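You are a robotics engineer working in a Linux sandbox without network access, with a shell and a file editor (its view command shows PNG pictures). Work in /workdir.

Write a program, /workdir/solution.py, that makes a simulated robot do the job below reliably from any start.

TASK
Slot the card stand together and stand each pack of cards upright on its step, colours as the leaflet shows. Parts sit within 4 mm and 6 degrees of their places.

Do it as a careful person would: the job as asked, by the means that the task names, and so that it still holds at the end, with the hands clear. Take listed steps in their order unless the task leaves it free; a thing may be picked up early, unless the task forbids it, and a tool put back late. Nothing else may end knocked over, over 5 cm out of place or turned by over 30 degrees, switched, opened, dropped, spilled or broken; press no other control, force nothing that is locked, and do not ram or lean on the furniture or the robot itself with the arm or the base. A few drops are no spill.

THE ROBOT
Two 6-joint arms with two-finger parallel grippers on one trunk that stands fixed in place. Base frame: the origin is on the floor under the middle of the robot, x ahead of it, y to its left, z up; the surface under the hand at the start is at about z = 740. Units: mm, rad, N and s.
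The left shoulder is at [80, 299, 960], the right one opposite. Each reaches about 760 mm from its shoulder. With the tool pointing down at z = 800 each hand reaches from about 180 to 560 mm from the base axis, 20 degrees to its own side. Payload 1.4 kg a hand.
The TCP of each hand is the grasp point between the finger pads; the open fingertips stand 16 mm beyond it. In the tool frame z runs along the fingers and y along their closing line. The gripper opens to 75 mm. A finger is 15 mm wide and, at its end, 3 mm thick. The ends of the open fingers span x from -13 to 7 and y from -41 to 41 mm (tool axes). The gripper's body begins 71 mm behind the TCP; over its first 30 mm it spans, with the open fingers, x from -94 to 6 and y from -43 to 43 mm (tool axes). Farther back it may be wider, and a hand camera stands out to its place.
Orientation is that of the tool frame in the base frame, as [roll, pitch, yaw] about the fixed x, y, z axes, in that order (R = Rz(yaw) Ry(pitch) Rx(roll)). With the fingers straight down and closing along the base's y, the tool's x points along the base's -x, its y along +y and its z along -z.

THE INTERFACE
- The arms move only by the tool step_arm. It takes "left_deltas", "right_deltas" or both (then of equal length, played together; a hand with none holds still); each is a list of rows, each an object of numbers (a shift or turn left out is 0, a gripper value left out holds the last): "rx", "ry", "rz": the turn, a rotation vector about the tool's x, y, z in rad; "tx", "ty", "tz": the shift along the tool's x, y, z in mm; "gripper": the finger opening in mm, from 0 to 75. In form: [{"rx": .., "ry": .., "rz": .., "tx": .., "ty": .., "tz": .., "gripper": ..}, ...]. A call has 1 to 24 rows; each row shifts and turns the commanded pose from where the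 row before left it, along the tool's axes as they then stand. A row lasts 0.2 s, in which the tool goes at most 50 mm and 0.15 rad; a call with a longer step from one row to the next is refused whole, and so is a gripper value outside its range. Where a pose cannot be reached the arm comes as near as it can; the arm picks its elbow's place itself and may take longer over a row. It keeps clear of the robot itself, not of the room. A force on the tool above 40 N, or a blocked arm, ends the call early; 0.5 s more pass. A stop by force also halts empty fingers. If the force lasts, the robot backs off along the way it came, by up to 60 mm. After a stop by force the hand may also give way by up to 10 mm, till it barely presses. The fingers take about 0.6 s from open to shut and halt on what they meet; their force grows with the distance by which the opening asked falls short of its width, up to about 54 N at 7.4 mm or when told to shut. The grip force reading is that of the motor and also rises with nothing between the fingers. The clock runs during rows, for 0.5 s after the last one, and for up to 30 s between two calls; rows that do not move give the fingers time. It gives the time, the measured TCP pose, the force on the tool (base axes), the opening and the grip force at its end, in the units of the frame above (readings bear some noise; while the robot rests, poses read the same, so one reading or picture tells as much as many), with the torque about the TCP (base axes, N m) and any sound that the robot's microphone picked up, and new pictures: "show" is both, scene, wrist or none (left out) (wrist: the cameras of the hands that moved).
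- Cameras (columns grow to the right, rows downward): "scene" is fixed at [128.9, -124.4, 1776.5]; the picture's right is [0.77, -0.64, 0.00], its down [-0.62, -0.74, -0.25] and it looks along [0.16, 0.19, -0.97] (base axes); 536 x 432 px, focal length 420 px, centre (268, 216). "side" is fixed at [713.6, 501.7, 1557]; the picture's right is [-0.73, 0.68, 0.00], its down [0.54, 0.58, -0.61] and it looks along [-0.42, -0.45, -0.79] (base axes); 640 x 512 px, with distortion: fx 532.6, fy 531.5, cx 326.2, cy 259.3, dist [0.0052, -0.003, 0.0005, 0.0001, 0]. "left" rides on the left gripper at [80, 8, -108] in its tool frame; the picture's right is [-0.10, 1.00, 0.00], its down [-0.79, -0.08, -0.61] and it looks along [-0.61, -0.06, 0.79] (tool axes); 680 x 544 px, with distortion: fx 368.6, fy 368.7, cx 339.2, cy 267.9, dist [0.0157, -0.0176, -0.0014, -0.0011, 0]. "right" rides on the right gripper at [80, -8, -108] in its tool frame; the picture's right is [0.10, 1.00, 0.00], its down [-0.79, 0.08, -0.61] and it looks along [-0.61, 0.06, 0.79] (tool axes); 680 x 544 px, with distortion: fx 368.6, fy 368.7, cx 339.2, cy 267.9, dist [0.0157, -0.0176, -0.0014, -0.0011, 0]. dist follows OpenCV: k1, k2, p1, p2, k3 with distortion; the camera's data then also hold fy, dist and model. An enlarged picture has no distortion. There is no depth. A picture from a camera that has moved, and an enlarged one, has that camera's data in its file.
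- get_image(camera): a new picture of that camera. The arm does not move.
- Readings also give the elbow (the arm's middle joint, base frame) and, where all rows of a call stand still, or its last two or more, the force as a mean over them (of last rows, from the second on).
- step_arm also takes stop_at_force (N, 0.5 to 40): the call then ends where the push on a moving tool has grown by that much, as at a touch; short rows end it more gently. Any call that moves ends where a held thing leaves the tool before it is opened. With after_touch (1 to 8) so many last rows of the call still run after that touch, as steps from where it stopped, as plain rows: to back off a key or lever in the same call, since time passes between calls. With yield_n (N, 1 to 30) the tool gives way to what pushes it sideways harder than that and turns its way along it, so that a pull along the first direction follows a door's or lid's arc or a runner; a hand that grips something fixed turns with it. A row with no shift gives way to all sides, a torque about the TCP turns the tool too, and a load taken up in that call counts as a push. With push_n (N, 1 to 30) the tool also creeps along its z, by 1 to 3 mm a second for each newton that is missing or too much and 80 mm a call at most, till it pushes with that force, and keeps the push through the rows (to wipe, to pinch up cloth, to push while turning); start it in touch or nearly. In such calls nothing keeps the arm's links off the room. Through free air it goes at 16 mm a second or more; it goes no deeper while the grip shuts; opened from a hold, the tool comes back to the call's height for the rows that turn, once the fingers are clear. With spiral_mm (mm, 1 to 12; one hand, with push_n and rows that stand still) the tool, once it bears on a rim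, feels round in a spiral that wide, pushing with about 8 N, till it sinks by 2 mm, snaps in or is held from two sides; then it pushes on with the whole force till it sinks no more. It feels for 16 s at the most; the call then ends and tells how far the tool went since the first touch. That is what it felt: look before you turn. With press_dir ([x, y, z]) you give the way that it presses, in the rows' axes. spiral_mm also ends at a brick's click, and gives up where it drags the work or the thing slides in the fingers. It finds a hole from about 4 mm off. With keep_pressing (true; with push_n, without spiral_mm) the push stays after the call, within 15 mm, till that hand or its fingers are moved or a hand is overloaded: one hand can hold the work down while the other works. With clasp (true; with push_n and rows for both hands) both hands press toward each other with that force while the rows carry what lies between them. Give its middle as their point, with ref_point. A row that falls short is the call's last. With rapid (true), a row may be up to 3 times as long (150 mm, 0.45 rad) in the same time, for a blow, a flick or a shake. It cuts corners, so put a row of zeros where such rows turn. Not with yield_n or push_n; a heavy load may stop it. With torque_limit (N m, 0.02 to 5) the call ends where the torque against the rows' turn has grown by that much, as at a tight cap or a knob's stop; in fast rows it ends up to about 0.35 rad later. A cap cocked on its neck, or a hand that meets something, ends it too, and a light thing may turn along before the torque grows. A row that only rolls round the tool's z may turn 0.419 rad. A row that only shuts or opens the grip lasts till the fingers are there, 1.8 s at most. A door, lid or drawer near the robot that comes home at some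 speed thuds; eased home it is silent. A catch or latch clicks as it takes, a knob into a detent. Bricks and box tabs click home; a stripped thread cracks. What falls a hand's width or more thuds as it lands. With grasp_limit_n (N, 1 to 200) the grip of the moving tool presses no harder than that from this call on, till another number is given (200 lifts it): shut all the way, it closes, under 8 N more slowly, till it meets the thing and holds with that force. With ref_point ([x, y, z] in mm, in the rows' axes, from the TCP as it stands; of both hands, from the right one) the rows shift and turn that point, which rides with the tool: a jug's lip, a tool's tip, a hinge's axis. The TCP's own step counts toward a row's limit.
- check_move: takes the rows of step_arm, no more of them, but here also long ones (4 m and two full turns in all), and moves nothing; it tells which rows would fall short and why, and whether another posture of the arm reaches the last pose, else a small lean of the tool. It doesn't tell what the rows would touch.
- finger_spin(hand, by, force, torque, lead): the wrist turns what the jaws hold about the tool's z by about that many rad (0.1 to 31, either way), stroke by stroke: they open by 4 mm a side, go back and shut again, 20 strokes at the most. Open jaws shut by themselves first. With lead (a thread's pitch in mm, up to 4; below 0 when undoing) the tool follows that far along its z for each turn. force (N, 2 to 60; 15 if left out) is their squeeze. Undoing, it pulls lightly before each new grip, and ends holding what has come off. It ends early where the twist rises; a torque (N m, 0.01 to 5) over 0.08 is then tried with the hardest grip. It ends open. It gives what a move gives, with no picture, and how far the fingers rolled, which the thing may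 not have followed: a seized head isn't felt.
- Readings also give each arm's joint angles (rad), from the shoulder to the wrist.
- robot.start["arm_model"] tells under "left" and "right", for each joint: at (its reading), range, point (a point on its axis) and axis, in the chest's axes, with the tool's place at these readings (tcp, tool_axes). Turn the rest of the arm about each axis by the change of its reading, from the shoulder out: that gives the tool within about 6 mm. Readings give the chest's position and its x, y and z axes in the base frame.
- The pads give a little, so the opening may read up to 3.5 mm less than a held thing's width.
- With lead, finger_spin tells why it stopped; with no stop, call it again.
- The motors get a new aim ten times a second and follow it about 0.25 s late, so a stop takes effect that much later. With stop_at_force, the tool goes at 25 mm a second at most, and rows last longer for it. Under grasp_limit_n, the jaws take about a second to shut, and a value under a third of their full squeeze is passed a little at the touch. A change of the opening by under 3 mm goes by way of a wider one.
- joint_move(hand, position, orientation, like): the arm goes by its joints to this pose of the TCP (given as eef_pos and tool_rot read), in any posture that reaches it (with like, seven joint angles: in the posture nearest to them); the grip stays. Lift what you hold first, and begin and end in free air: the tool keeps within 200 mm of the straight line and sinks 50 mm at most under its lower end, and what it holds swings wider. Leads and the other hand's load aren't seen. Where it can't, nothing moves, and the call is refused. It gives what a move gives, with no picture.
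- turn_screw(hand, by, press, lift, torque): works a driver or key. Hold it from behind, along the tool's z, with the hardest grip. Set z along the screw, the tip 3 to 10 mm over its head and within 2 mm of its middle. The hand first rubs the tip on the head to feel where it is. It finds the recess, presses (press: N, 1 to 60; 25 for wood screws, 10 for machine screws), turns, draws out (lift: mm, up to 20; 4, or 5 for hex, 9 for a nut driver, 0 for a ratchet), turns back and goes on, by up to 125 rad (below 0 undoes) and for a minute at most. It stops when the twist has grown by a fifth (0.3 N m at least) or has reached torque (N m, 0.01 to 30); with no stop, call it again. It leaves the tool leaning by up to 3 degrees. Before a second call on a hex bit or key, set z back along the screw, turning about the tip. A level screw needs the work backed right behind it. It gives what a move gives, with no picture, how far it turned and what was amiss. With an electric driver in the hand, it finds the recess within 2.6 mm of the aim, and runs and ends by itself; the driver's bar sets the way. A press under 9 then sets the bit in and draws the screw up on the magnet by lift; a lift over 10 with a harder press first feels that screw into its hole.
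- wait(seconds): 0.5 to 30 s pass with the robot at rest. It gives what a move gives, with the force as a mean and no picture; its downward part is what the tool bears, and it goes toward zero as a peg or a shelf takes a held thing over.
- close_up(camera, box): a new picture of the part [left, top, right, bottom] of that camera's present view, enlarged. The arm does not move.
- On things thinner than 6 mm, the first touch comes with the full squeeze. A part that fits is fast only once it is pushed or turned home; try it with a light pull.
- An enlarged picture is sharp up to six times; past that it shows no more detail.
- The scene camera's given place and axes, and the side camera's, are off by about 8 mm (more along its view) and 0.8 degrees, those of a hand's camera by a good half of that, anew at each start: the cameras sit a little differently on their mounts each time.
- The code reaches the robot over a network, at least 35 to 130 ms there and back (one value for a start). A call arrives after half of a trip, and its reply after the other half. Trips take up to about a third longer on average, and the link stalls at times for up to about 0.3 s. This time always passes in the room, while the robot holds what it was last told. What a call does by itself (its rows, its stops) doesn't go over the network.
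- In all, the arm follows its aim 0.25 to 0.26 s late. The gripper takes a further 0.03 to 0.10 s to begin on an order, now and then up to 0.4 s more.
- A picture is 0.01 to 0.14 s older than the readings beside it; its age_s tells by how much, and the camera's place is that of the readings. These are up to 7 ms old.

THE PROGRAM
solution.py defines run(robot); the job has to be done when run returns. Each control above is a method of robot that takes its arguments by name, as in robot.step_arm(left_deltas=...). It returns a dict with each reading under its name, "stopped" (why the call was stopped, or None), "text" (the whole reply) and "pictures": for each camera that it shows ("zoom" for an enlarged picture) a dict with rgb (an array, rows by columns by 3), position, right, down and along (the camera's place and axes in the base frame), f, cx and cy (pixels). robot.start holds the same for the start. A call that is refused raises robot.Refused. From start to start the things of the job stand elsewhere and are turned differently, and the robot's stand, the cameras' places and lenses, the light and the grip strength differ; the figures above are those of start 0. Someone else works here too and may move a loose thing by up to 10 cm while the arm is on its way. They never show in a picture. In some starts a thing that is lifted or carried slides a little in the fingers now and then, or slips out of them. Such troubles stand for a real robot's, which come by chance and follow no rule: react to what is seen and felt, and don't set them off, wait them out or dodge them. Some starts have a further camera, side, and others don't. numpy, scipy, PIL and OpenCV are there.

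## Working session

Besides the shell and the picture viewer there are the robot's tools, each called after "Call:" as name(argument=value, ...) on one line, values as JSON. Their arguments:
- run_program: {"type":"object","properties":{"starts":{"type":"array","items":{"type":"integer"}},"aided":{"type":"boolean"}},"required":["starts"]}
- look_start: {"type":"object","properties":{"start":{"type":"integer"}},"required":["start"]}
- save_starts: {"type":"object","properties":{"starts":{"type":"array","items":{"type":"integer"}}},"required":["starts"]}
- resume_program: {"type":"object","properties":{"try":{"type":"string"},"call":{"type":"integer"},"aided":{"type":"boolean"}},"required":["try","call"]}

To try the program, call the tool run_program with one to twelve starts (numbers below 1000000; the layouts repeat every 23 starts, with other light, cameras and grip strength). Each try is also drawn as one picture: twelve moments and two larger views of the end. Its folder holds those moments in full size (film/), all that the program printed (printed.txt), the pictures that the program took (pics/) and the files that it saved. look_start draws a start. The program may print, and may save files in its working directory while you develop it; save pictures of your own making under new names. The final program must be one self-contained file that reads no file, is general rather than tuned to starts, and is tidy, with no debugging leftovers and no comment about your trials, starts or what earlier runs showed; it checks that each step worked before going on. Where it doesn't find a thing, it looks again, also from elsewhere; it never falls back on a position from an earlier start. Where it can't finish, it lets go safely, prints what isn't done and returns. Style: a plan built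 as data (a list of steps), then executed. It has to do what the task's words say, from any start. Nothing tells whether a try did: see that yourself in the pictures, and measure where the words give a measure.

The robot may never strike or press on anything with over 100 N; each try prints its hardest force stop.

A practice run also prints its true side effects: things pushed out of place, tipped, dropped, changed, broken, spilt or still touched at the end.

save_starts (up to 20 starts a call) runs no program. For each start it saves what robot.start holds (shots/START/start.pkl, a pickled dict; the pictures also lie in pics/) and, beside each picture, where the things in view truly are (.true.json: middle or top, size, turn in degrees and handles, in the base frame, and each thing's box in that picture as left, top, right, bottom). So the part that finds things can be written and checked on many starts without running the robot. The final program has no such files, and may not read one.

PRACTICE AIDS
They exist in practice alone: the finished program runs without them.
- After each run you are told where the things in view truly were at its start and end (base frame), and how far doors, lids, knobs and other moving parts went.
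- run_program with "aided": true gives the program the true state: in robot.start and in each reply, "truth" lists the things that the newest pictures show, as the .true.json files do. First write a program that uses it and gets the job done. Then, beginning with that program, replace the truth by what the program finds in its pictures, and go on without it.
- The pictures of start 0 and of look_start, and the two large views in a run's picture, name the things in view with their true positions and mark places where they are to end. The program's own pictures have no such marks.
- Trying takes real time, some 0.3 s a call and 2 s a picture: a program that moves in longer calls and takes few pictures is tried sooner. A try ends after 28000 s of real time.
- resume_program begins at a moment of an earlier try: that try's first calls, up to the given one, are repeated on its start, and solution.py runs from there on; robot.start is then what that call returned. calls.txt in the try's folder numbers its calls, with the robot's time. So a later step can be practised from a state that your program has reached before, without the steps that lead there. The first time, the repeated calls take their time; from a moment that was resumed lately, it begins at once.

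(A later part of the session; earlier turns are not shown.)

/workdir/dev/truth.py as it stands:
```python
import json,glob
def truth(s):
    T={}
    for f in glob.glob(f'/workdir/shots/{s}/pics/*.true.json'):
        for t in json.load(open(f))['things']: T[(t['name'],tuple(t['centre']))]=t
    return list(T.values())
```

```bash
cd /workdir; grep -H colours runs/02[4-7]*/log.txt runs/017*/log.txt | cut -c1-220; head -40 runs/027_start92/log.txt | cut -c1-220; ls runs/027_start92/pics | head -40
```

```text
runs/024_start70/log.txt:[35 40s 46s]   colours [1.   0.99 1.   1.   1.  ] [0.28 0.4  0.33 0.57 0.51] [-16.94  13.56  16.41  15.84  15.43  16.45]
runs/024_start74/log.txt:[35 42s 49s]   colours [1.   0.99 1.   1.   1.  ] [0.23 0.36 0.31 0.58 0.54] [-9.8  16.63 19.07 18.1  17.47 17.55]
runs/024_start78/log.txt:[35 41s 41s]   colours [1.   0.98 1.   1.   1.  ] [0.31 0.36 0.32 0.58 0.52] [-4.02 19.35 20.25 20.52 20.88 21.32]
runs/024_start80/log.txt:[35 40s 46s]   colours [1.   0.99 1.   1.   1.  ] [0.31 0.38 0.39 0.61 0.54] [-9.54 18.54 17.74 15.43 14.33 14.88]
runs/024_start83/log.txt:[35 40s 45s]   colours [1.   0.98 1.   1.   1.  ] [0.25 0.38 0.3  0.58 0.52] [-11.45  19.99  21.77  21.65  22.45  23.64]
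runs/024_start84/log.txt:[35 42s 43s]   colours [1.   0.99 1.   1.   1.  ] [0.28 0.42 0.33 0.55 0.51] [-15.16  17.42  20.83  20.72  19.67  21.27]
runs/024_start86/log.txt:[35 40s 44s]   colours [1.   0.99 1.   1.   1.  ] [0.3  0.41 0.33 0.58 0.52] [-7.64 16.39 18.27 18.84 18.89 19.19]
runs/024_start87/log.txt:[35 40s 46s]   colours [1. 1. 1. 1. 1.] [0.28 0.34 0.31 0.53 0.55] [ 3.26 14.64 16.8  16.44 15.74 16.92]
runs/024_start90/log.txt:[35 40s 44s]   colours [1.   0.99 1.   1.   1.  ] [0.27 0.34 0.36 0.58 0.55] [-6.17 14.74 15.45 16.14 15.26 16.79]
runs/024_start91/log.txt:[35 44s 51s]   colours [1.   0.99 1.   1.   1.  ] [0.27 0.36 0.36 0.57 0.55] [-4.19 16.62 17.98 16.38 16.6  18.1 ]
runs/027_start102/log.txt:[37 39s 41s]   colours [1.   0.99 1.   0.99 1.  ] [0.39 0.44 0.39 0.56 0.46] [-13.37  18.58  17.68  17.82  15.2   15.61]
runs/027_start105/log.txt:[35 39s 43s]   colours [1.   0.96 1.   1.   1.  ] [0.32 0.4  0.39 0.57 0.5 ] [-3.28 14.43 18.48 18.29 19.46 19.92]
runs/027_start107/log.txt:[35 41s 44s]   colours [1.   0.99 1.   0.99 1.  ] [0.32 0.41 0.35 0.58 0.49] [-6.82 21.28 23.94 25.29 24.22 25.21]
runs/027_start109/log.txt:[35 40s 45s]   colours [1.   0.99 1.   1.   1.  ] [0.26 0.38 0.32 0.58 0.54] [-14.58  14.79  17.12  16.63  15.96  16.68]
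runs/027_start114/log.txt:[35 39s 38s]   colours [1.   0.99 1.   1.   1.  ] [0.29 0.42 0.35 0.56 0.5 ] [-8.97 15.23 16.72 15.66 16.3  16.65]
runs/027_start92/log.txt:[35 39s 40s]   colours [1.   0.43 0.93 0.44 0.94] [0.41 0.43 0.74 0.44 0.78] [-19.88  17.34  18.5   16.98  14.55  12.11]
runs/027_start93/log.txt:[35 40s 42s]   colours [1.   0.99 1.   1.   1.  ] [0.3  0.41 0.35 0.55 0.51] [-13.25  13.91  15.06  15.92  14.87  15.93]
runs/027_start95/log.txt:[35 39s 38s]   colours [1.   0.98 0.99 1.   1.  ] [0.23 0.35 0.39 0.59 0.54] [-6.77 17.9  21.32 20.88 21.06 21.88]
runs/027_start97/log.txt:[35 40s 44s]   colours [1.   0.99 1.   1.   1.  ] [0.27 0.37 0.35 0.57 0.54] [ 2.93 12.3  14.45 14.33 14.28 14.48]
runs/027_start99/log.txt:[35 39s 40s]   colours [1.   0.99 1.   0.99 1.  ] [0.28 0.41 0.31 0.56 0.49] [-5.76 15.33 16.81 17.2  16.84 18.03]
runs/017_start46/log.txt:[35 39s 39s]   colours [1.   0.99 1.   1.   1.  ] [0.31 0.39 0.38 0.56 0.53] [-15.37  19.21  19.35  19.53  19.34  19.85]
runs/017_start48/log.txt:[35 40s 44s]   colours [1.   0.99 1.   0.99 1.  ] [0.3  0.43 0.34 0.57 0.5 ] [-12.18  19.43  19.72  19.3   18.4   20.74]
runs/017_start50/log.txt:[35 38s 41s]   colours [1.   1.   0.99 1.   1.  ] [0.2  0.37 0.34 0.54 0.55] [-15.18  16.76  22.    22.91  21.78  21.67]
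runs/017_start51/log.txt:[35 39s 40s]   colours [1.   0.99 1.   1.   1.  ] [0.25 0.34 0.33 0.59 0.55] [ 2.21 15.72 17.87 17.92 17.41 17.25]
runs/017_start54/log.txt:[35 41s 40s]   colours [1.   0.99 1.   1.   1.  ] [0.28 0.36 0.35 0.57 0.56] [-10.78  13.96  15.    15.28  14.55  15.86]
runs/017_start56/log.txt:[35 41s 40s]   colours [1.   0.99 1.   1.   1.  ] [0.27 0.39 0.33 0.58 0.52] [-9.8  19.43 21.56 21.24 20.26 20.84]
runs/017_start59/log.txt:[35 39s 42s]   colours [1.   0.98 1.   1.   1.  ] [0.26 0.36 0.33 0.59 0.55] [-13.26  16.57  15.56  16.55  15.98  17.88]
runs/017_start66/log.txt:[35 37s 39s]   colours [1.   0.99 1.   1.   1.  ] [0.27 0.37 0.34 0.55 0.54] [-4.25 17.59 18.9  19.08 18.8  19.12]
[0 0s 0s] STEP find the things and read the leaflet
[0 0s 0s]    travel left via 0 checks 0 ends [42.71 60.  ] goal [ 0.71 -0.22  1.82  1.2   0.07  0.2 ] 32
[1 1s 1s]    travel right via 0 checks 0 ends [60. 60.] goal [-0.71 -0.22  1.82  1.2  -0.07 -0.2 ] 32
[4 6s 5s]    shot 1 [0.74] [354 263]
[6 6s 7s]    shot 2 [0.94] [1117 1049]
[8 6s 9s]    shot 3 [0.96] [1287 1230]
[10 6s 11s]    shot 4 [0.93] [316 293]
[13 6s 13s]    shot 7 [0.93] [1224 1136 1301 1244  476  449]
[19 15s 18s]    shot 10 [0.83] [355 296]
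[19 15s 18s]    mount left [ 0.13  3.55 -3.73]
[19 15s 18s]    viewpoint left -168 55 380 0
[19 15s 18s]    travel left via 0 checks 0 ends [60. 60.] goal [ 0.19 -0.22  2.03  1.12 -0.   -0.11] 32
[21 17s 20s]    shot 11 [0.91] [742 675]
[21 17s 20s]    located left moved [ 7.15 10.17 -4.7   2.82 -2.67  0.69] prior [20.11 17.83  9.13  2.71  3.16  2.93] [0.91]
[21 17s 20s]    viewpoint left 149 55 380 0
[21 17s 21s]    travel left via 0 checks 0 ends [60. 60.] goal [-0.54  0.22  1.63  1.13 -0.04 -0.11] 32
[23 20s 23s]    shot 12 [0.93] [208 193]
[23 20s 23s]    located left moved [-1.72 -2.16  1.9   0.28  0.12 -0.12] prior [7.89 7.47 5.6  1.25 1.48 1.19] [0.93]
[23 20s 23s]    travel left via 0 checks 0 ends [60. 60.] goal [ 0.62 -0.18  1.79  1.23  0.    0.11] 32
[30 28s 30s]    shot 15 [0.7  0.7  0.7  0.71] [367 259]
[30 28s 30s]    mount right [-2.51  5.04 -0.87]
[30 28s 30s]    viewpoint right -160 55 380 0
[30 28s 30s]    travel right via 0 checks 0 ends [60. 60.] goal [ 0.3  -0.18  1.98  1.12 -0.01  0.06] 32
[32 31s 34s]    shot 16 [0.9] [949 850]
[32 31s 34s]    located right moved [ 9.27 -0.97  1.84  1.45  5.21 -2.44] prior [19.57 18.13  9.14  2.71  3.17  2.93] [0.9]
[32 31s 34s]    viewpoint right -134 55 380 0
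[32 31s 34s]    travel right via 0 checks 0 ends [60. 60.] goal [ 0.77  0.46  1.25  1.13 -0.02  0.11] 32
[34 34s 38s]    shot 17 [0.97] [204 198]
[34 34s 38s]    located right moved [ 1.82 -5.13  1.6   0.51  0.99 -0.33] prior [7.92 7.93 6.69 1.3  1.56 1.13] [0.97]
[34 34s 38s]    travel right via 0 checks 0 ends [60. 60.] goal [-0.76 -0.24  1.82  1.14 -0.11 -0.21] 32
[35 39s 40s] STEP sort the parts
[35 39s 40s]   colours [1.   0.43 0.93 0.44 0.94] [0.41 0.43 0.74 0.44 0.78] [-19.88  17.34  18.5   16.98  14.55  12.11]
[35 39s 40s] STEP set out the base
[35 39s 41s]   base plan 23.97831807185003 [ 38.39 -67.7    6.44] from [427.26  79.88 175.21] goal [360.    55.09   0.  ]
[35 39s 41s]    travel left via 1 checks 9 ends [60.   49.93] goal [-0.4   0.65  1.58  0.87 -0.07 -0.33] 32
[37 43s 44s]    shot 18 [0.94] [293 276]
[37 43s 44s]    located left moved [ 0.77  1.12  1.91  0.25 -0.17 -0.01] prior [5.86 5.15 4.72 0.99 1.14 0.9 ] [0.94]
[39 51s 46s]    settle left 0.64 sag [-0.18  0.4   0.13 -0.07 -0.34  0.07]
[40 51s 48s]    shot 19 [0.96] [266 256]
[40 51s 48s]    located left moved [0.94 0.59 0.6  0.19 0.03 0.18] prior [4.02 3.81 2.96 0.67 0.71 0.74] [0.96]
000_left.json
000_left.png
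000_right.json
000_right.png
000_scene.json
000_scene.png
000_side.json
000_side.png
004_scene.json
004_scene.png
005_zoom.json
005_zoom.png
006_scene.json
006_scene.png
007_zoom.json
007_zoom.png
008_scene.json
008_scene.png
009_zoom.json
009_zoom.png
010_scene.json
010_scene.png
011_zoom.json
011_zoom.png
012_zoom.json
012_zoom.png
013_zoom.json
013_zoom.png
014_zoom.json
014_zoom.png
016_zoom.json
016_zoom.png
018_zoom.json
018_zoom.png
021_zoom.json
021_zoom.png
023_left.json
023_left.png
025_left.json
025_left.png
```

View /workdir/runs/027_start92/film.png

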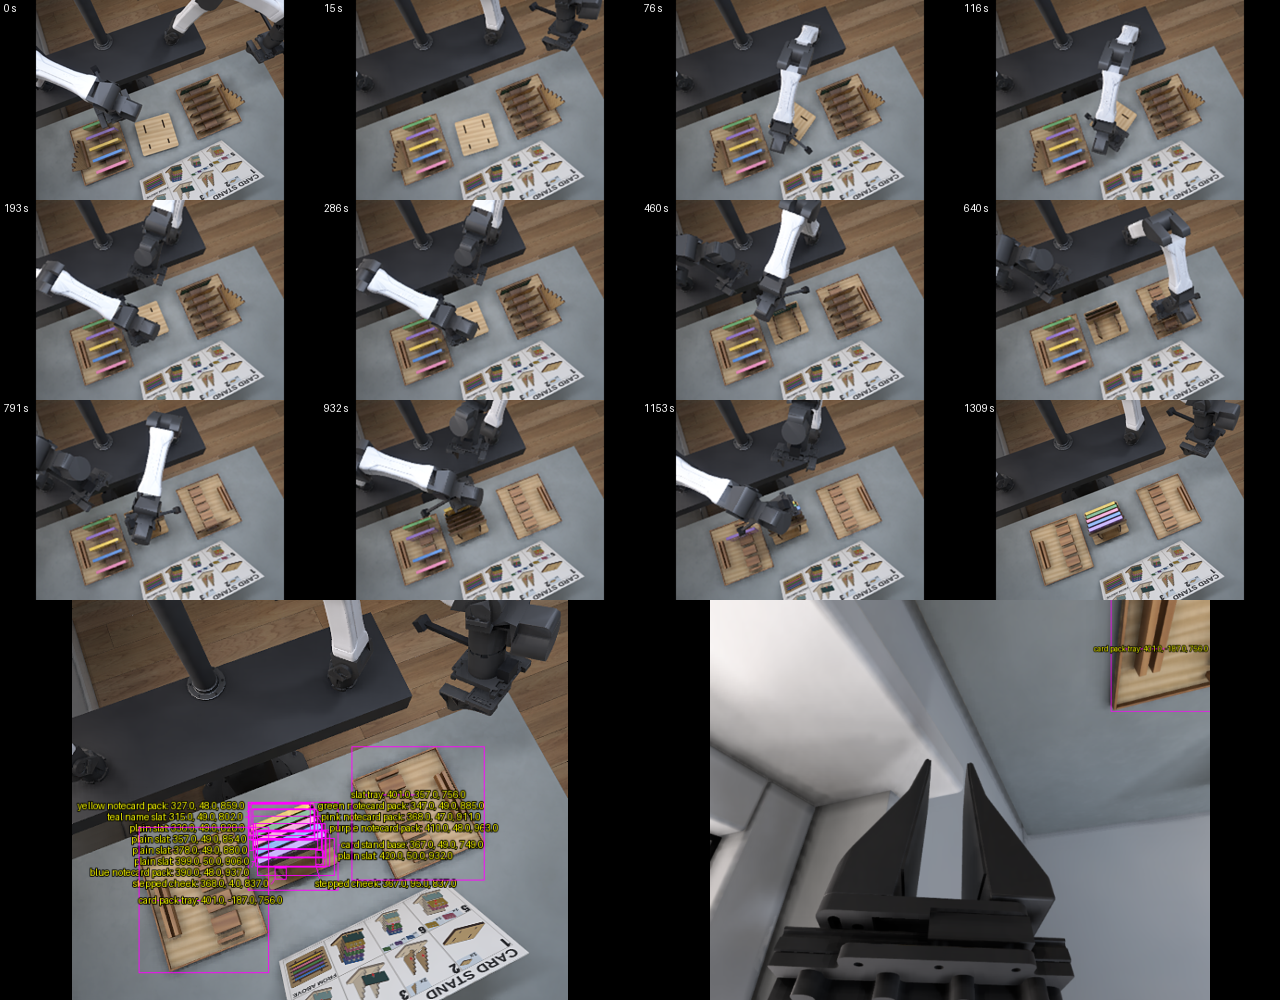

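```bash
cd /workdir && cat dev/ov.py; cat dev/draw.py; W=800 python3 dev/ov.py 027_start92 2 1-1; python3 - <<'E'
import cv2
a=cv2.imread('/workdir/runs/027_start92/pics/005_zoom.png'); b=cv2.imread('/workdir/runs/027_start92/ov/001.jpg'); print(a.shape,b.shape)
a=cv2.resize(a,b.shape[1::-1],interpolation=cv2.INTER_CUBIC)
import numpy as np
cv2.imwrite('/workdir/v/a.png',np.hstack([a,b]))
E
```

```text
import sys,glob,cv2,numpy as np,os
run=sorted(glob.glob('/workdir/runs/'+(sys.argv[1] if sys.argv[1]!='last' else '')+'*'),key=os.path.getmtime)[-1]
cols=int(sys.argv[2]); idx=[]
for a in sys.argv[3:]: idx+=list(range(int(a.split('-')[0]),int(a.split('-')[-1])+1))
fs=[f for f in (['%s/ov/%03d.jpg'%(run,i) for i in idx] or sorted(glob.glob(run+'/ov/*'))) if os.path.exists(f)]
W=int(os.environ.get('W',1800//cols));H=W*4//5
ims=[]
for f in fs:
    im=cv2.resize(cv2.imread(f),(W,H),interpolation=cv2.INTER_AREA); cv2.putText(im,os.path.basename(f)[:-4],(5,18),0,0.6,(0,255,255),2); ims.append(im)
while len(ims)%cols: ims.append(ims[0]*0)
cv2.imwrite('/workdir/v/a.png',np.vstack([np.hstack(ims[i:i+cols]) for i in range(0,len(ims),cols)]))
def overlay(view,bodies,others=(),k=2,screens=False):
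    im=cv2.resize(np.ascontiguousarray(view.rgb[:,:,::-1]),None,fx=k,fy=k,interpolation=cv2.INTER_CUBIC)
    s=Samples(view,bodies,others); s.seek(3)
    if len(s.pixel):
        g,t=s.misses(0.8)
        for p,w in zip(s.pixel,t):
            cv2.circle(im,tuple(int(round(a)) for a in ((p+0.5)*k-0.5)*16),16,(0,255,0) if w>0.5 else (0,0,255),-1,cv2.LINE_AA,4)
    if False:
        s=Samples(view,view.screens,())
        for p in s.pixel: cv2.circle(im,tuple(int(round(a)) for a in ((p+0.5)*k-0.5)*16),12,(255,255,0),-1,cv2.LINE_AA,4)
    return im
def loadpic(f):
    import json
    p=json.load(open(f[:-4]+'.json')); p['rgb']=cv2.imread(f)[:,:,::-1]; return p
def grid(ims,cols,name='v/a.png',W=None):
    if W: ims=[cv2.resize(i,(W,W*4//5),interpolation=cv2.INTER_AREA) for i in ims]
    ims=list(ims)
    while len(ims)%cols: ims.append(ims[0]*0)
    cv2.imwrite('/workdir/'+name,np.vstack([np.hstack(ims[i:i+cols]) for i in range(0,len(ims),cols)]))
(432, 536, 3) (648, 804, 3)
```

View /workdir/v/a.png

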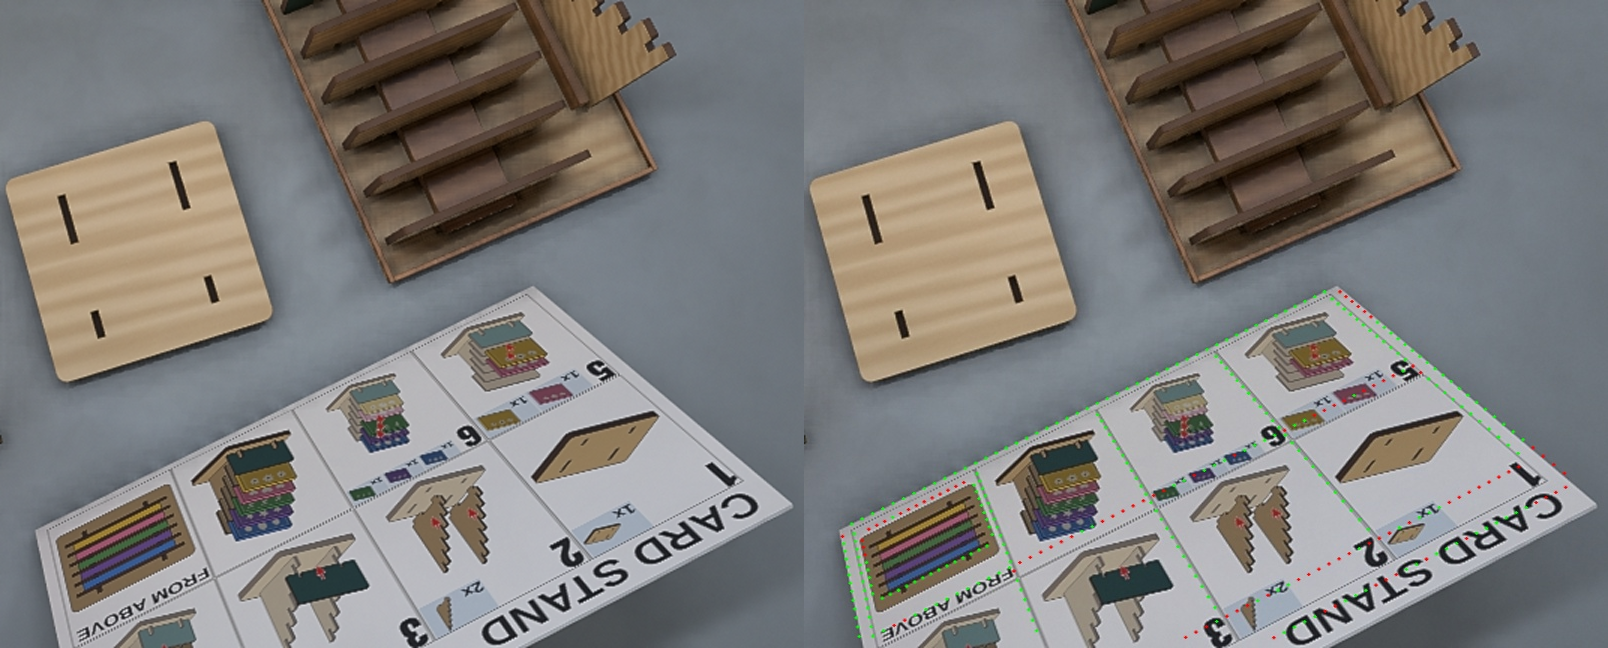

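```bash
cd /workdir && grep -n "step 5" runs/027_start97/log.txt; sed -n '/STEP stand its pack on step 5/,$p' runs/027_start97/log.txt | head -40 | cut -c1-260; for r in runs/02[4-7]*/log.txt; do grep -m1 shot $r | cut -c1-80; done; cat runs/027_start97/printed.txt | tail -5 | cut -c1-200
```

```text
518:[492 1102s 815s] STEP stand its pack on step 5
[492 1102s 815s] STEP stand its pack on step 5
[492 1102s 815s]   grasp ((0, (0, 0, 75)), 1.5707963267948966, 45) slack 0.54 reach 0.30 cost 3.6 free 3.1
[492 1102s 815s]    travel right via 1 checks 3 ends [45.38 28.73] goal [ 0.15  0.71  1.33  0.91 -0.77 -1.25] 32
[494 1106s 818s]    shot 142 [0.79] [371 294  92  89]
[494 1106s 818s]    located right moved [-1.01  1.82  0.63 -0.09 -0.05  0.16] prior [4.56 4.17 3.84 0.81 0.8  0.9 ] [0.79 0.97]
[496 1113s 820s]    settle right 5.32 sag [-2.55  0.03  4.68 -9.28  0.44 -2.78]
[497 1118s 822s]    settle right 0.76 sag [-2.9   1.01  2.97 -7.61  0.76 -3.33]
[498 1118s 823s]    shot 143 [0.8] [520 417 118 114]
[498 1118s 823s]    located right moved [ 1.28 -0.38 -0.56  0.07 -0.1   0.08] prior [3.36 3.27 3.01 0.6  0.58 0.64] [0.8  0.97]
[500 1127s 826s]    settle right 0.99 sag [ -2.72   0.58   4.35 -10.9    1.14  -1.67]
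[501 1128s 827s]   gripped 11.6 q [ 0.15  0.79  1.44  0.72 -0.77 -1.25]
[504 1136s 832s]    viewpoint left 141 30 338 2
[504 1136s 832s]    travel left via 0 checks 0 ends [60. 60.] goal [-0.53 -0.37  1.5   1.32  0.12  0.08] 32
[506 1137s 834s]    shot 144 [0.95] [409 389]
[506 1137s 834s]    located left moved [ 1.14 -1.38  1.13  0.35 -0.07  0.23] prior [3.13 2.85 2.55 0.58 0.59 0.66] [0.95]
[506 1137s 834s]    travel right via 1 checks 7 ends [60.   30.44] goal [ 0.69  0.57  0.75  1.24 -0.58 -0.66] 32
[507 1141s 835s]    TEXT ['heard: thud', 'stopped in row 10 (right hand): the held thing left the tool; the commanded pose is now the measured one']
[507 1141s 835s] TROUBLE the pack slipped out of the fingers
[509 1143s 836s]    travel left via 0 checks 0 ends [60. 60.] goal [ 0.74 -0.26  1.84  1.19  0.11  0.25] 32
[510 1146s 837s]    viewpoint right -163 55 380 0
[510 1146s 837s]    travel right via 0 checks 0 ends [60. 60.] goal [0.28 0.09 1.74 1.1  0.   0.13] 32
[512 1149s 840s]    shot 145 [0.93] [652 607]
[512 1149s 840s]    located right moved [ 2.34  1.28 -0.15  0.19  0.14 -0.06] prior [3.32 3.15 2.66 0.6  0.6  0.66] [0.93]
[512 1149s 840s]    shot 146 [0.17 0.18 0.15 0.19] [122  23]
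[512 1149s 840s]    viewpoint right -129 55 381 0
[512 1149s 840s]    travel right via 0 checks 0 ends [60.   50.58] goal [0.88 0.25 1.56 1.11 0.   0.15] 32
[514 1152s 842s]    shot 147 [0.95] [679 643]
[514 1152s 842s]    located right moved [1.88 0.44 1.12 0.43 0.42 0.34] prior [3.86 3.24 3.27 0.73 0.82 0.7 ] [0.95]
[514 1152s 842s]    shot 148 [0. 0. 0. 0.] [0 0]
[514 1152s 842s] TROUBLE the pack has fallen where it cannot be taken up
[514 1152s 842s]    viewpoint right -163 55 380 0
[514 1152s 842s]    travel right via 0 checks 0 ends [56.37 60.  ] goal [ 0.28  0.09  1.73  1.1  -0.    0.13] 32
[516 1155s 844s]    shot 149 [0.92] [654 604]
[516 1155s 844s]    located right moved [ 0.3   0.6  -0.15  0.16 -0.11  0.03] prior [3.27 3.11 2.65 0.61 0.59 0.68] [0.92]
[516 1155s 845s]    shot 150 [0.18 0.2  0.3  0.27] [110  30]
[516 1155s 845s]    viewpoint right -129 55 380 1
[516 1155s 845s]    travel right via 0 checks 0 ends [60.   50.05] goal [ 0.88  0.25  1.56  1.1  -0.01  0.15] 32
[518 1158s 847s]    shot 151 [0.93] [679 632]
[518 1158s 847s]    located right moved [0.15 1.04 0.42 0.08 0.1  0.2 ] prior [3.02 2.85 2.56 0.56 0.57 0.62] [0.93]
[518 1158s 847s]    shot 152 [0. 0. 0. 0.] [0 0]
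[4 3s 6s]    shot 1 [0.94] [507 477]
[4 4s 6s]    shot 1 [0.93] [432 400]
[4 4s 6s]    shot 1 [0.94] [443 417]
[4 5s 7s]    shot 1 [0.87] [449 389]
[4 3s 5s]    shot 1 [0.95] [443 421]
[4 3s 5s]    shot 1 [0.94] [492 463]
[4 3s 6s]    shot 1 [0.95] [460 436]
[4 3s 5s]    shot 1 [0.96] [393 377]
[4 3s 6s]    shot 1 [0.93] [402 372]
[4 5s 8s]    shot 1 [0.92] [397 364]
[4 3s 5s]    shot 1 [0.61 0.62 0.63 0.62] [429 266]
[4 4s 7s]    shot 1 [0.94] [409 384]
[4 3s 7s]    shot 1 [0.97] [438 423]
[4 3s 5s]    shot 1 [0.96] [460 441]
[4 3s 4s]    shot 1 [0.94] [453 425]
[4 6s 5s]    shot 1 [0.74] [354 263]
[4 3s 4s]    shot 1 [0.96] [417 400]
[4 3s 6s]    shot 1 [0.9] [410 371]
[4 3s 4s]    shot 1 [0.93] [517 482]
[4 3s 4s]    shot 1 [0.94] [460 433]
While trying to stand its pack on step 5: the pack has fallen where it cannot be taken up
While trying to stand its pack on step 5: the pack has fallen where it cannot be taken up
While trying to stand its pack on step 5: the pack has fallen where it cannot be taken up
While trying to stand its pack on step 5: the pack has fallen where it cannot be taken up
Stopped because the pack has fallen where it cannot be taken up. Not done: stand its pack on step 5; see that all is in place; draw the hands back.
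```

View /workdir/runs/027_start97/film.png

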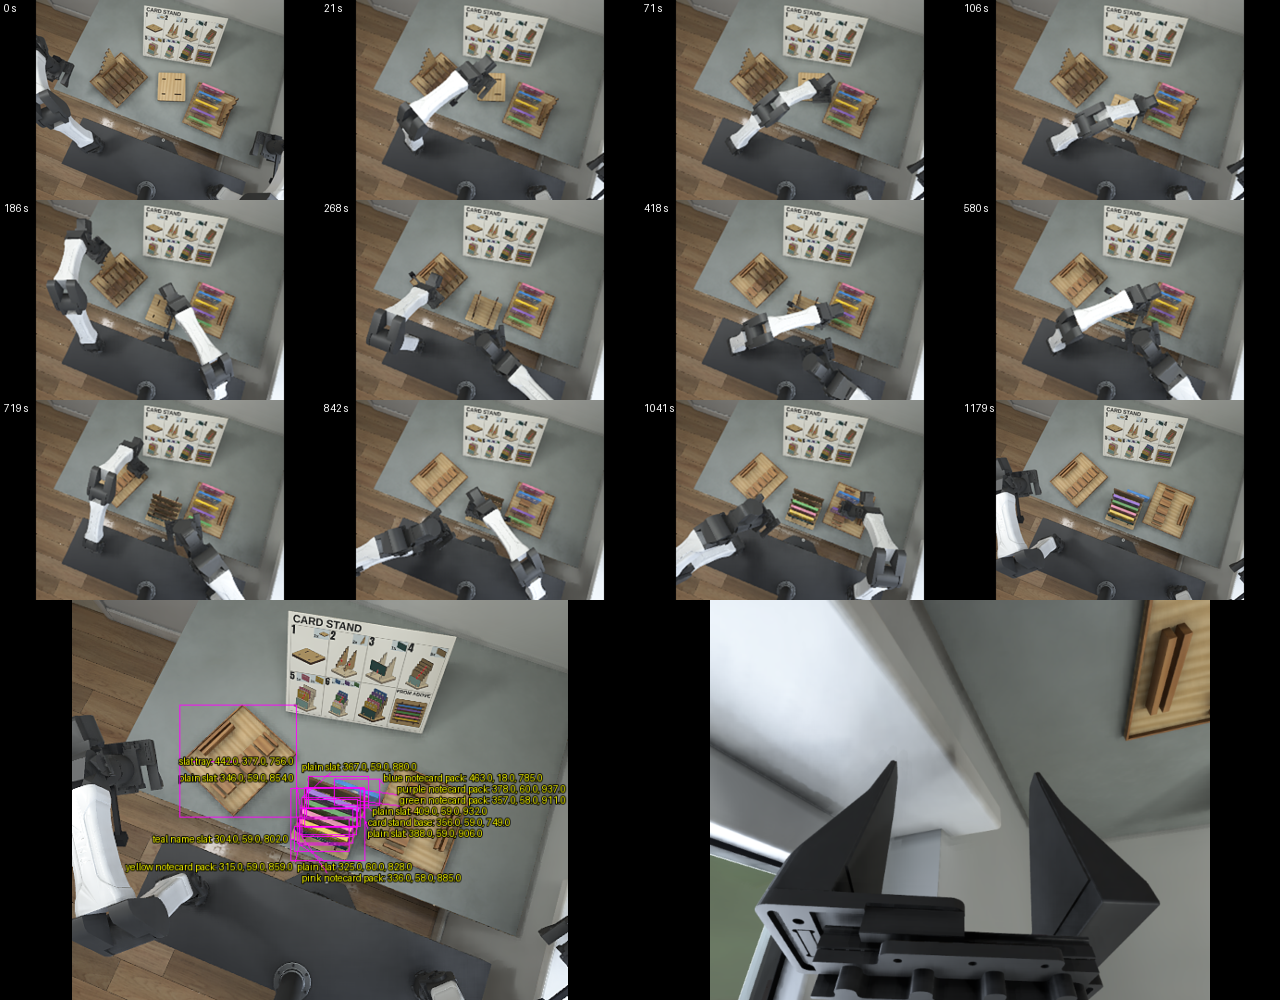

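```bash
cd /workdir && python3 - <<'E'
import cv2, numpy as np
a=cv2.imread('/workdir/runs/027_start105/ov/001.jpg'); b=cv2.imread('/workdir/runs/027_start109/ov/001.jpg')
cv2.imwrite('/workdir/v/a.png',np.hstack([a,b]))
E
head -12 runs/027_start105/log.txt | cut -c1-150; ls dev shots | head -80; cat dev/fake.py
```

```text
[0 0s 0s] STEP find the things and read the leaflet
[0 0s 0s]    travel left via 0 checks 0 ends [57.64 60.  ] goal [ 0.71 -0.22  1.82  1.2   0.07  0.2 ] 32
[1 2s 1s]    travel right via 0 checks 0 ends [60. 60.] goal [-0.71 -0.22  1.82  1.2  -0.07 -0.2 ] 32
[4 4s 7s]    shot 1 [0.94] [409 384]
[6 4s 11s]    shot 2 [0.94] [1066 1001]
[8 4s 15s]    shot 3 [0.97] [1143 1112]
[10 4s 18s]    shot 4 [0.94] [361 341]
[13 4s 20s]    shot 7 [0.94] [1065 1005 1184 1147  469  445]
[19 15s 25s]    shot 10 [0.89] [373 331]
[19 15s 25s]    mount left [-2.67 -2.86  0.63]
[19 15s 25s]    viewpoint left 161 55 380 0
[19 15s 26s]    travel left via 0 checks 0 ends [60. 60.] goal [-0.31  0.2   1.6   1.13 -0.   -0.09] 32
dev:
all.sh
build.py
dbg.py
draw.py
f1.pkl
f1.py
f1b.py
f2.py
fake.py
g1.py
g2.py
g3.py
g4.py
g5.py
k.py
lib.py
ls.py
mem.py
mont.py
ov.py
p1.py
p2.py
p3.py
p4.py
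p5.py
rep.py
shares.py
slides.py
sub.py
t1.py
t2.py
t3.py
t4.py
t5.py
truth.py
x1.py
x2.py
x3.py
x4.py
x5.py
x6.py
x7.py
x8.py
x_base.py
y1.py
zs.py

shots:
0
1
10
11
12
13
14
15
16
17
18
19
2
20
21
22
23
24
25
26
27
28
29
3
30
31
4
5
6
7
8
# kinematic dry run of planning on all layouts, no vision
exec(open('dev/lib.py').read())
SIX=np.array([1,1,1,DEG,DEG,DEG]); OUT=[]
def log(*a): OUT.append(' '.join(map(str,a)))
class Fake:
    def __init__(s,n):
        s.start=start(n); s.st=dict(s.start); s.T={h:forward(sd,backward(sd,tool(s.start,h))) for h,sd in(('left',1),('right',-1))}; s.rows=0
    def step_arm(s,**kw):
        for h in s.T:
            for r in kw.get(h+'_deltas',[]):
                s.T[h]=s.T[h]@untwist(np.array([r[k] for k in("tx", "ty", "tz", "rx", "ry", "rz")])); s.rows+=1
                if 'gripper' in r: s.st[h+'_grip_width']=r['gripper'] or s.thick
            s.st[h+'_eef_pos']=s.T[h][:3,3]; s.st[h+'_tool_rot']=Rotation.from_matrix(s.T[h][:3,:3]).as_euler('xyz')
        return dict(s.st,stopped=None,text='')
Bench.locate=lambda *a,**k:None
def watch(bench,arm,part,seat,*a,**k):
    seat=bench.base.pose@seat
    if arm.held and (inverse(seat)@part.pose)[2,3]<0: arm.glide(seat@inverse(arm.hold))
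    feet=np.array(HANDLING[part.shape].feet); return carry(inverse(seat)@part.pose,feet)-feet
import traceback
Arm.look=lambda s,*a:Body('v',None)
def match(*a,**k): return [1]*5
for n in map(int,sys.argv[1:]) if sys.argv[1:] else range(23):
    R=Fake(n); B=Bench(R); [put(B.groups[k],poses(g)) for k,g in true_groups(n).items()]; OUT.clear(); t0=time.time()
    for a in B.arms: B.park(a)
    for _ in B.lookouts(): pass
    B.park(); B.found=list(B.groups.values())
    B.stripes=np.eye(5)[[2,4,0,1,3]]; B.colour_of=lambda p:np.eye(5)[B.groups['pack tray'].index(p)-2] if p.shape is PACK else [B.groups['slat tray'].index(p)]
    try:
        for st in make_plan()[1:]:
            log('STEP',st.words); R.thick=36 if not st.arguments else min(st.arguments[0].high-st.arguments[0].low)
            st.action(B,*st.arguments)
        for a in B.arms: B.park(a)
    except Trouble as e: print('  FAIL',st.words,e,[l.split(' in ')[-1] for l in traceback.format_exc().splitlines() if ', in ' in l][1:])
    g=[eval(l.split('grasp ')[1].split(' slack')[0]) for l in OUT if l.startswith('  grasp')]
    print(n,'%ds'%(time.time()-t0),'rows',R.rows,'basemoves',sum('base grip' in l for l in OUT),' '.join('%d/%d'%(a[0][0],a[2]) for a in g),'min slack/reach/free',[min(float(l.split()[k]) for l in OUT if l.startswith('  grasp')) for k in(-7,-5,-1)],'cost',max(float(l.split()[-3]) for l in OUT if l.startswith('  grasp')),'maxchecks',max(int(l.split('checks ')[1].split()[0]) for l in OUT if 'checks' in l),flush=True)
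    open('v/fake.txt','w').write('\n'.join(OUT))
```

View /workdir/v/a.png

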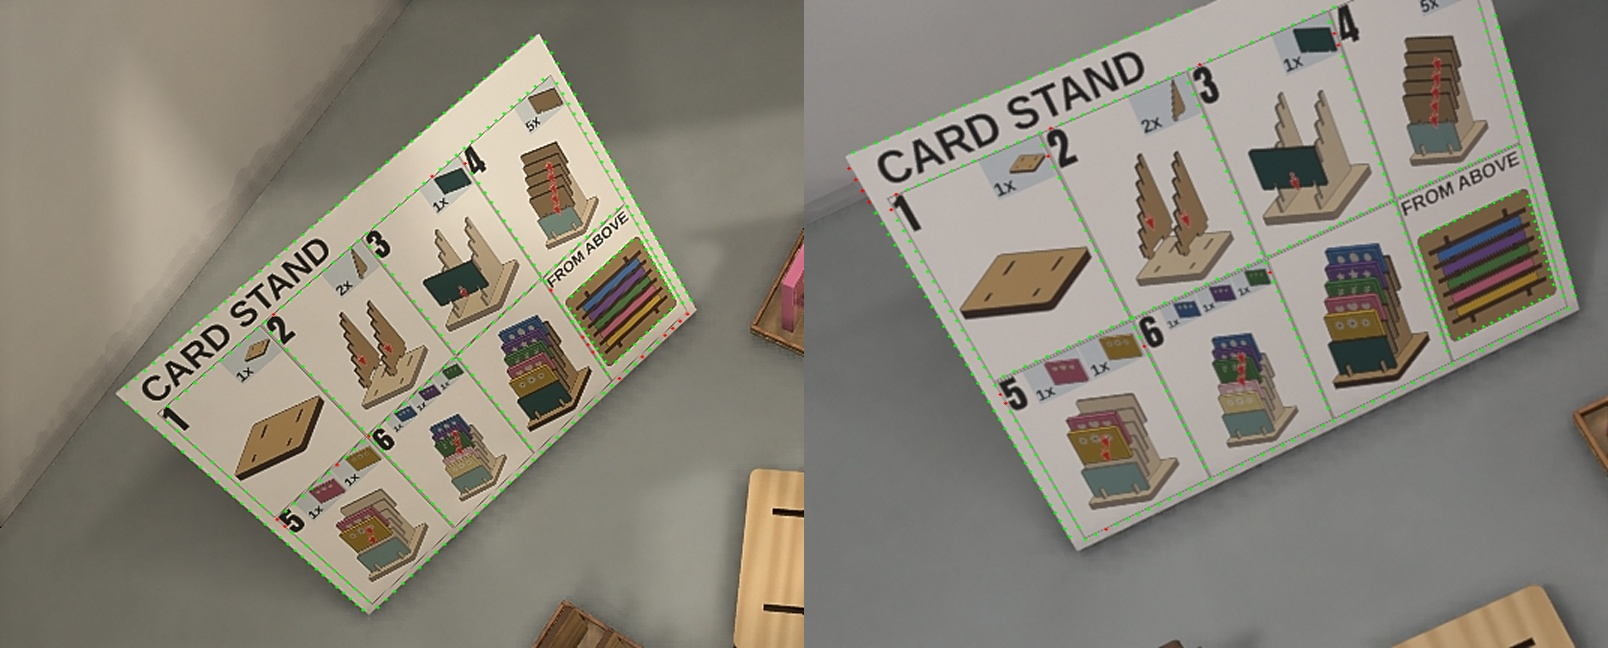

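```bash
cd /workdir && head -12 runs/027_start102/log.txt | cut -c1-150; W=800 python3 dev/ov.py 027_start102 2 1-2; cat dev/lib.py; cat dev/rep.py | head -40
```

```text
[0 0s 0s] STEP find the things and read the leaflet
[0 0s 0s]    travel left via 0 checks 0 ends [31.67 60.  ] goal [ 0.71 -0.22  1.82  1.2   0.07  0.2 ] 32
[1 1s 1s]    travel right via 0 checks 0 ends [60. 60.] goal [-0.71 -0.22  1.82  1.2  -0.07 -0.2 ] 32
[4 3s 5s]    shot 1 [0.61 0.62 0.63 0.62] [429 266]
[5 3s 6s]    shot 2 [0.65 0.65 0.68 0.65] [417 272]
[6 3s 6s]    shot 3 [0.9] [419 378]
[8 3s 9s]    shot 4 [0.94] [1180 1110]
[10 3s 11s]    shot 5 [0.98] [1091 1066]
[12 3s 14s]    shot 6 [0.92] [334 307]
[15 3s 16s]    shot 9 [0.91] [1392 1293 1092 1064  416  379]
[21 14s 20s]    shot 12 [0.98] [354 347]
[21 14s 20s]    mount left [-2.8  -0.57 -4.9 ]
import glob,pickle,sys,time
for f in sorted(glob.glob('/workdir/src/*.py'))+['/workdir/dev/draw.py','/workdir/dev/truth.py']: exec(compile(open(f).read(),f,'exec'))
np.set_printoptions(precision=2,suppress=True,linewidth=170)
def start(s): return pickle.load(open(f'/workdir/shots/{s}/start.pkl','rb'))
def tool(d,h): return pose(Rotation.from_euler('xyz',d[h+'_tool_rot']).as_matrix(),d[h+'_eef_pos'])
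def wire(v,bodies,k=1,im=None,col=(0,255,255)):
    if im is None: im=cv2.resize(np.ascontiguousarray(v.rgb[:,:,::-1]),None,fx=k,fy=k,interpolation=cv2.INTER_CUBIC)
    for b in bodies:
        for p in b.shape.prisms:
            for e in p.edges():
                P=carry(b.pose,e[:2])
                if carry(inverse(v.pose),P)[:,2].min()<5: continue
                a,c=((v.project(P)+.5)*k-.5)*16
                cv2.line(im,tuple(int(x) for x in a),tuple(int(x) for x in c),col,1,cv2.LINE_AA,4)
    return im
def true_groups(s):
    G=kit()
    for k,n in(('slat tray','slat tray'),('pack tray','card pack tray'),('stand','card stand base')):
        t=[t for t in truth(s) if t['name']==n][0]
        for b in G[k]: b.pose=shift(*t['centre'][:2])@rot_z((t['yaw']+90)*DEG)@b.pose
    m=(G['slat tray'][0].pose+G['pack tray'][0].pose)[:2,3]/2
    G['leaflet'][0].pose=shift(m[0]+190,m[1])@G['leaflet'][0].pose
    return G
def explain(bench,arm,part,seat):
    h=HANDLING[part.shape]; obstacles=FIXTURES+bench.things(part)
    print('part',part.pose[:3,3],round(yaw_of(part.pose)/DEG),'seat',seat[:3,3])
    way_in=np.array([seat]+[seat@shift(*o) for o,_ in h.way_in])
    for yaw in h.yaws:
      for tilt in range(0,66,10):
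        g=shift(*h.spots[0])@rot_z(yaw)@DOWN@rot_y(-tilt*DEG)
        q=[arm.posture(f@g) for f in way_in[:2]]; q=min(q,key=leeway)
        if leeway(q)<-0.3: continue
        wo=way_at_tray(arm,part,g); qo=min([arm.posture(t) for t in wo],key=leeway)
        fr=arm.room(wo,obstacles,h.opening); k=fr.argmin(); who=min(obstacles,key=lambda b:arm.room(wo[k],[b],h.opening)).name
        print(round(yaw,1),tilt,'seat %.2f'%leeway(q),q,'tray %.2f'%leeway(qo),qo,'free',fr.round(),who,arm.room(way_in@g,obstacles,loosened(part)).round())
# rep.py RUN : one line per start and the odd events
import sys,glob,re,numpy as np
def nums(l): return np.array([float(x) for x in re.findall(r'\[([^\]]*)\]',l)[1].split()])
for d in sorted(glob.glob('/workdir/runs/%s*'%sys.argv[1]),key=lambda d:int(re.findall(r'start(\d+)',d)[0])):
    if not glob.glob(d+'/log.txt'): continue
    L=[l.rstrip() for l in open(d+'/log.txt')]; T=lambda l:int(l.split()[1][:-1])
    S=[l for l in L if 'STEP' in l]; last=[l for l in L if l.startswith('[')][-1]
    sh=[nums(l).max() for l in L if ' shot ' in l]
    print(d.split('_')[-1],'steps',' '.join(str(T(b)-T(a)) for a,b in zip(S,S[1:]+[last])),'| match min %.2f p10 %.2f'%(min(sh),np.percentile(sh,10)), '' if L[-1].startswith('[') else L[-1][-70:])
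    st=''
    for l in L:
        if 'STEP' in l: st=l.split('STEP')[1][-24:]
        if not l.startswith('['): continue
        odd=any(k in l for k in('LOST','TEXT','TROUBLE','NOT DONE'))
        if 'hold moved' in l: v=nums(l); odd=np.linalg.norm(v[:3])>7.5 or np.abs(v[3:]).max()>2.5
        if 'located' in l: v=nums(l); p=np.array([float(x) for x in re.findall(r'\[([^\]]*)\]',l)[2].split()]); odd=np.linalg.norm(v/p)>2.5
        if 'TRUE move' in l: odd='base' not in st or 'tray' in l
        if odd: print('    ',st,l[:150])
```

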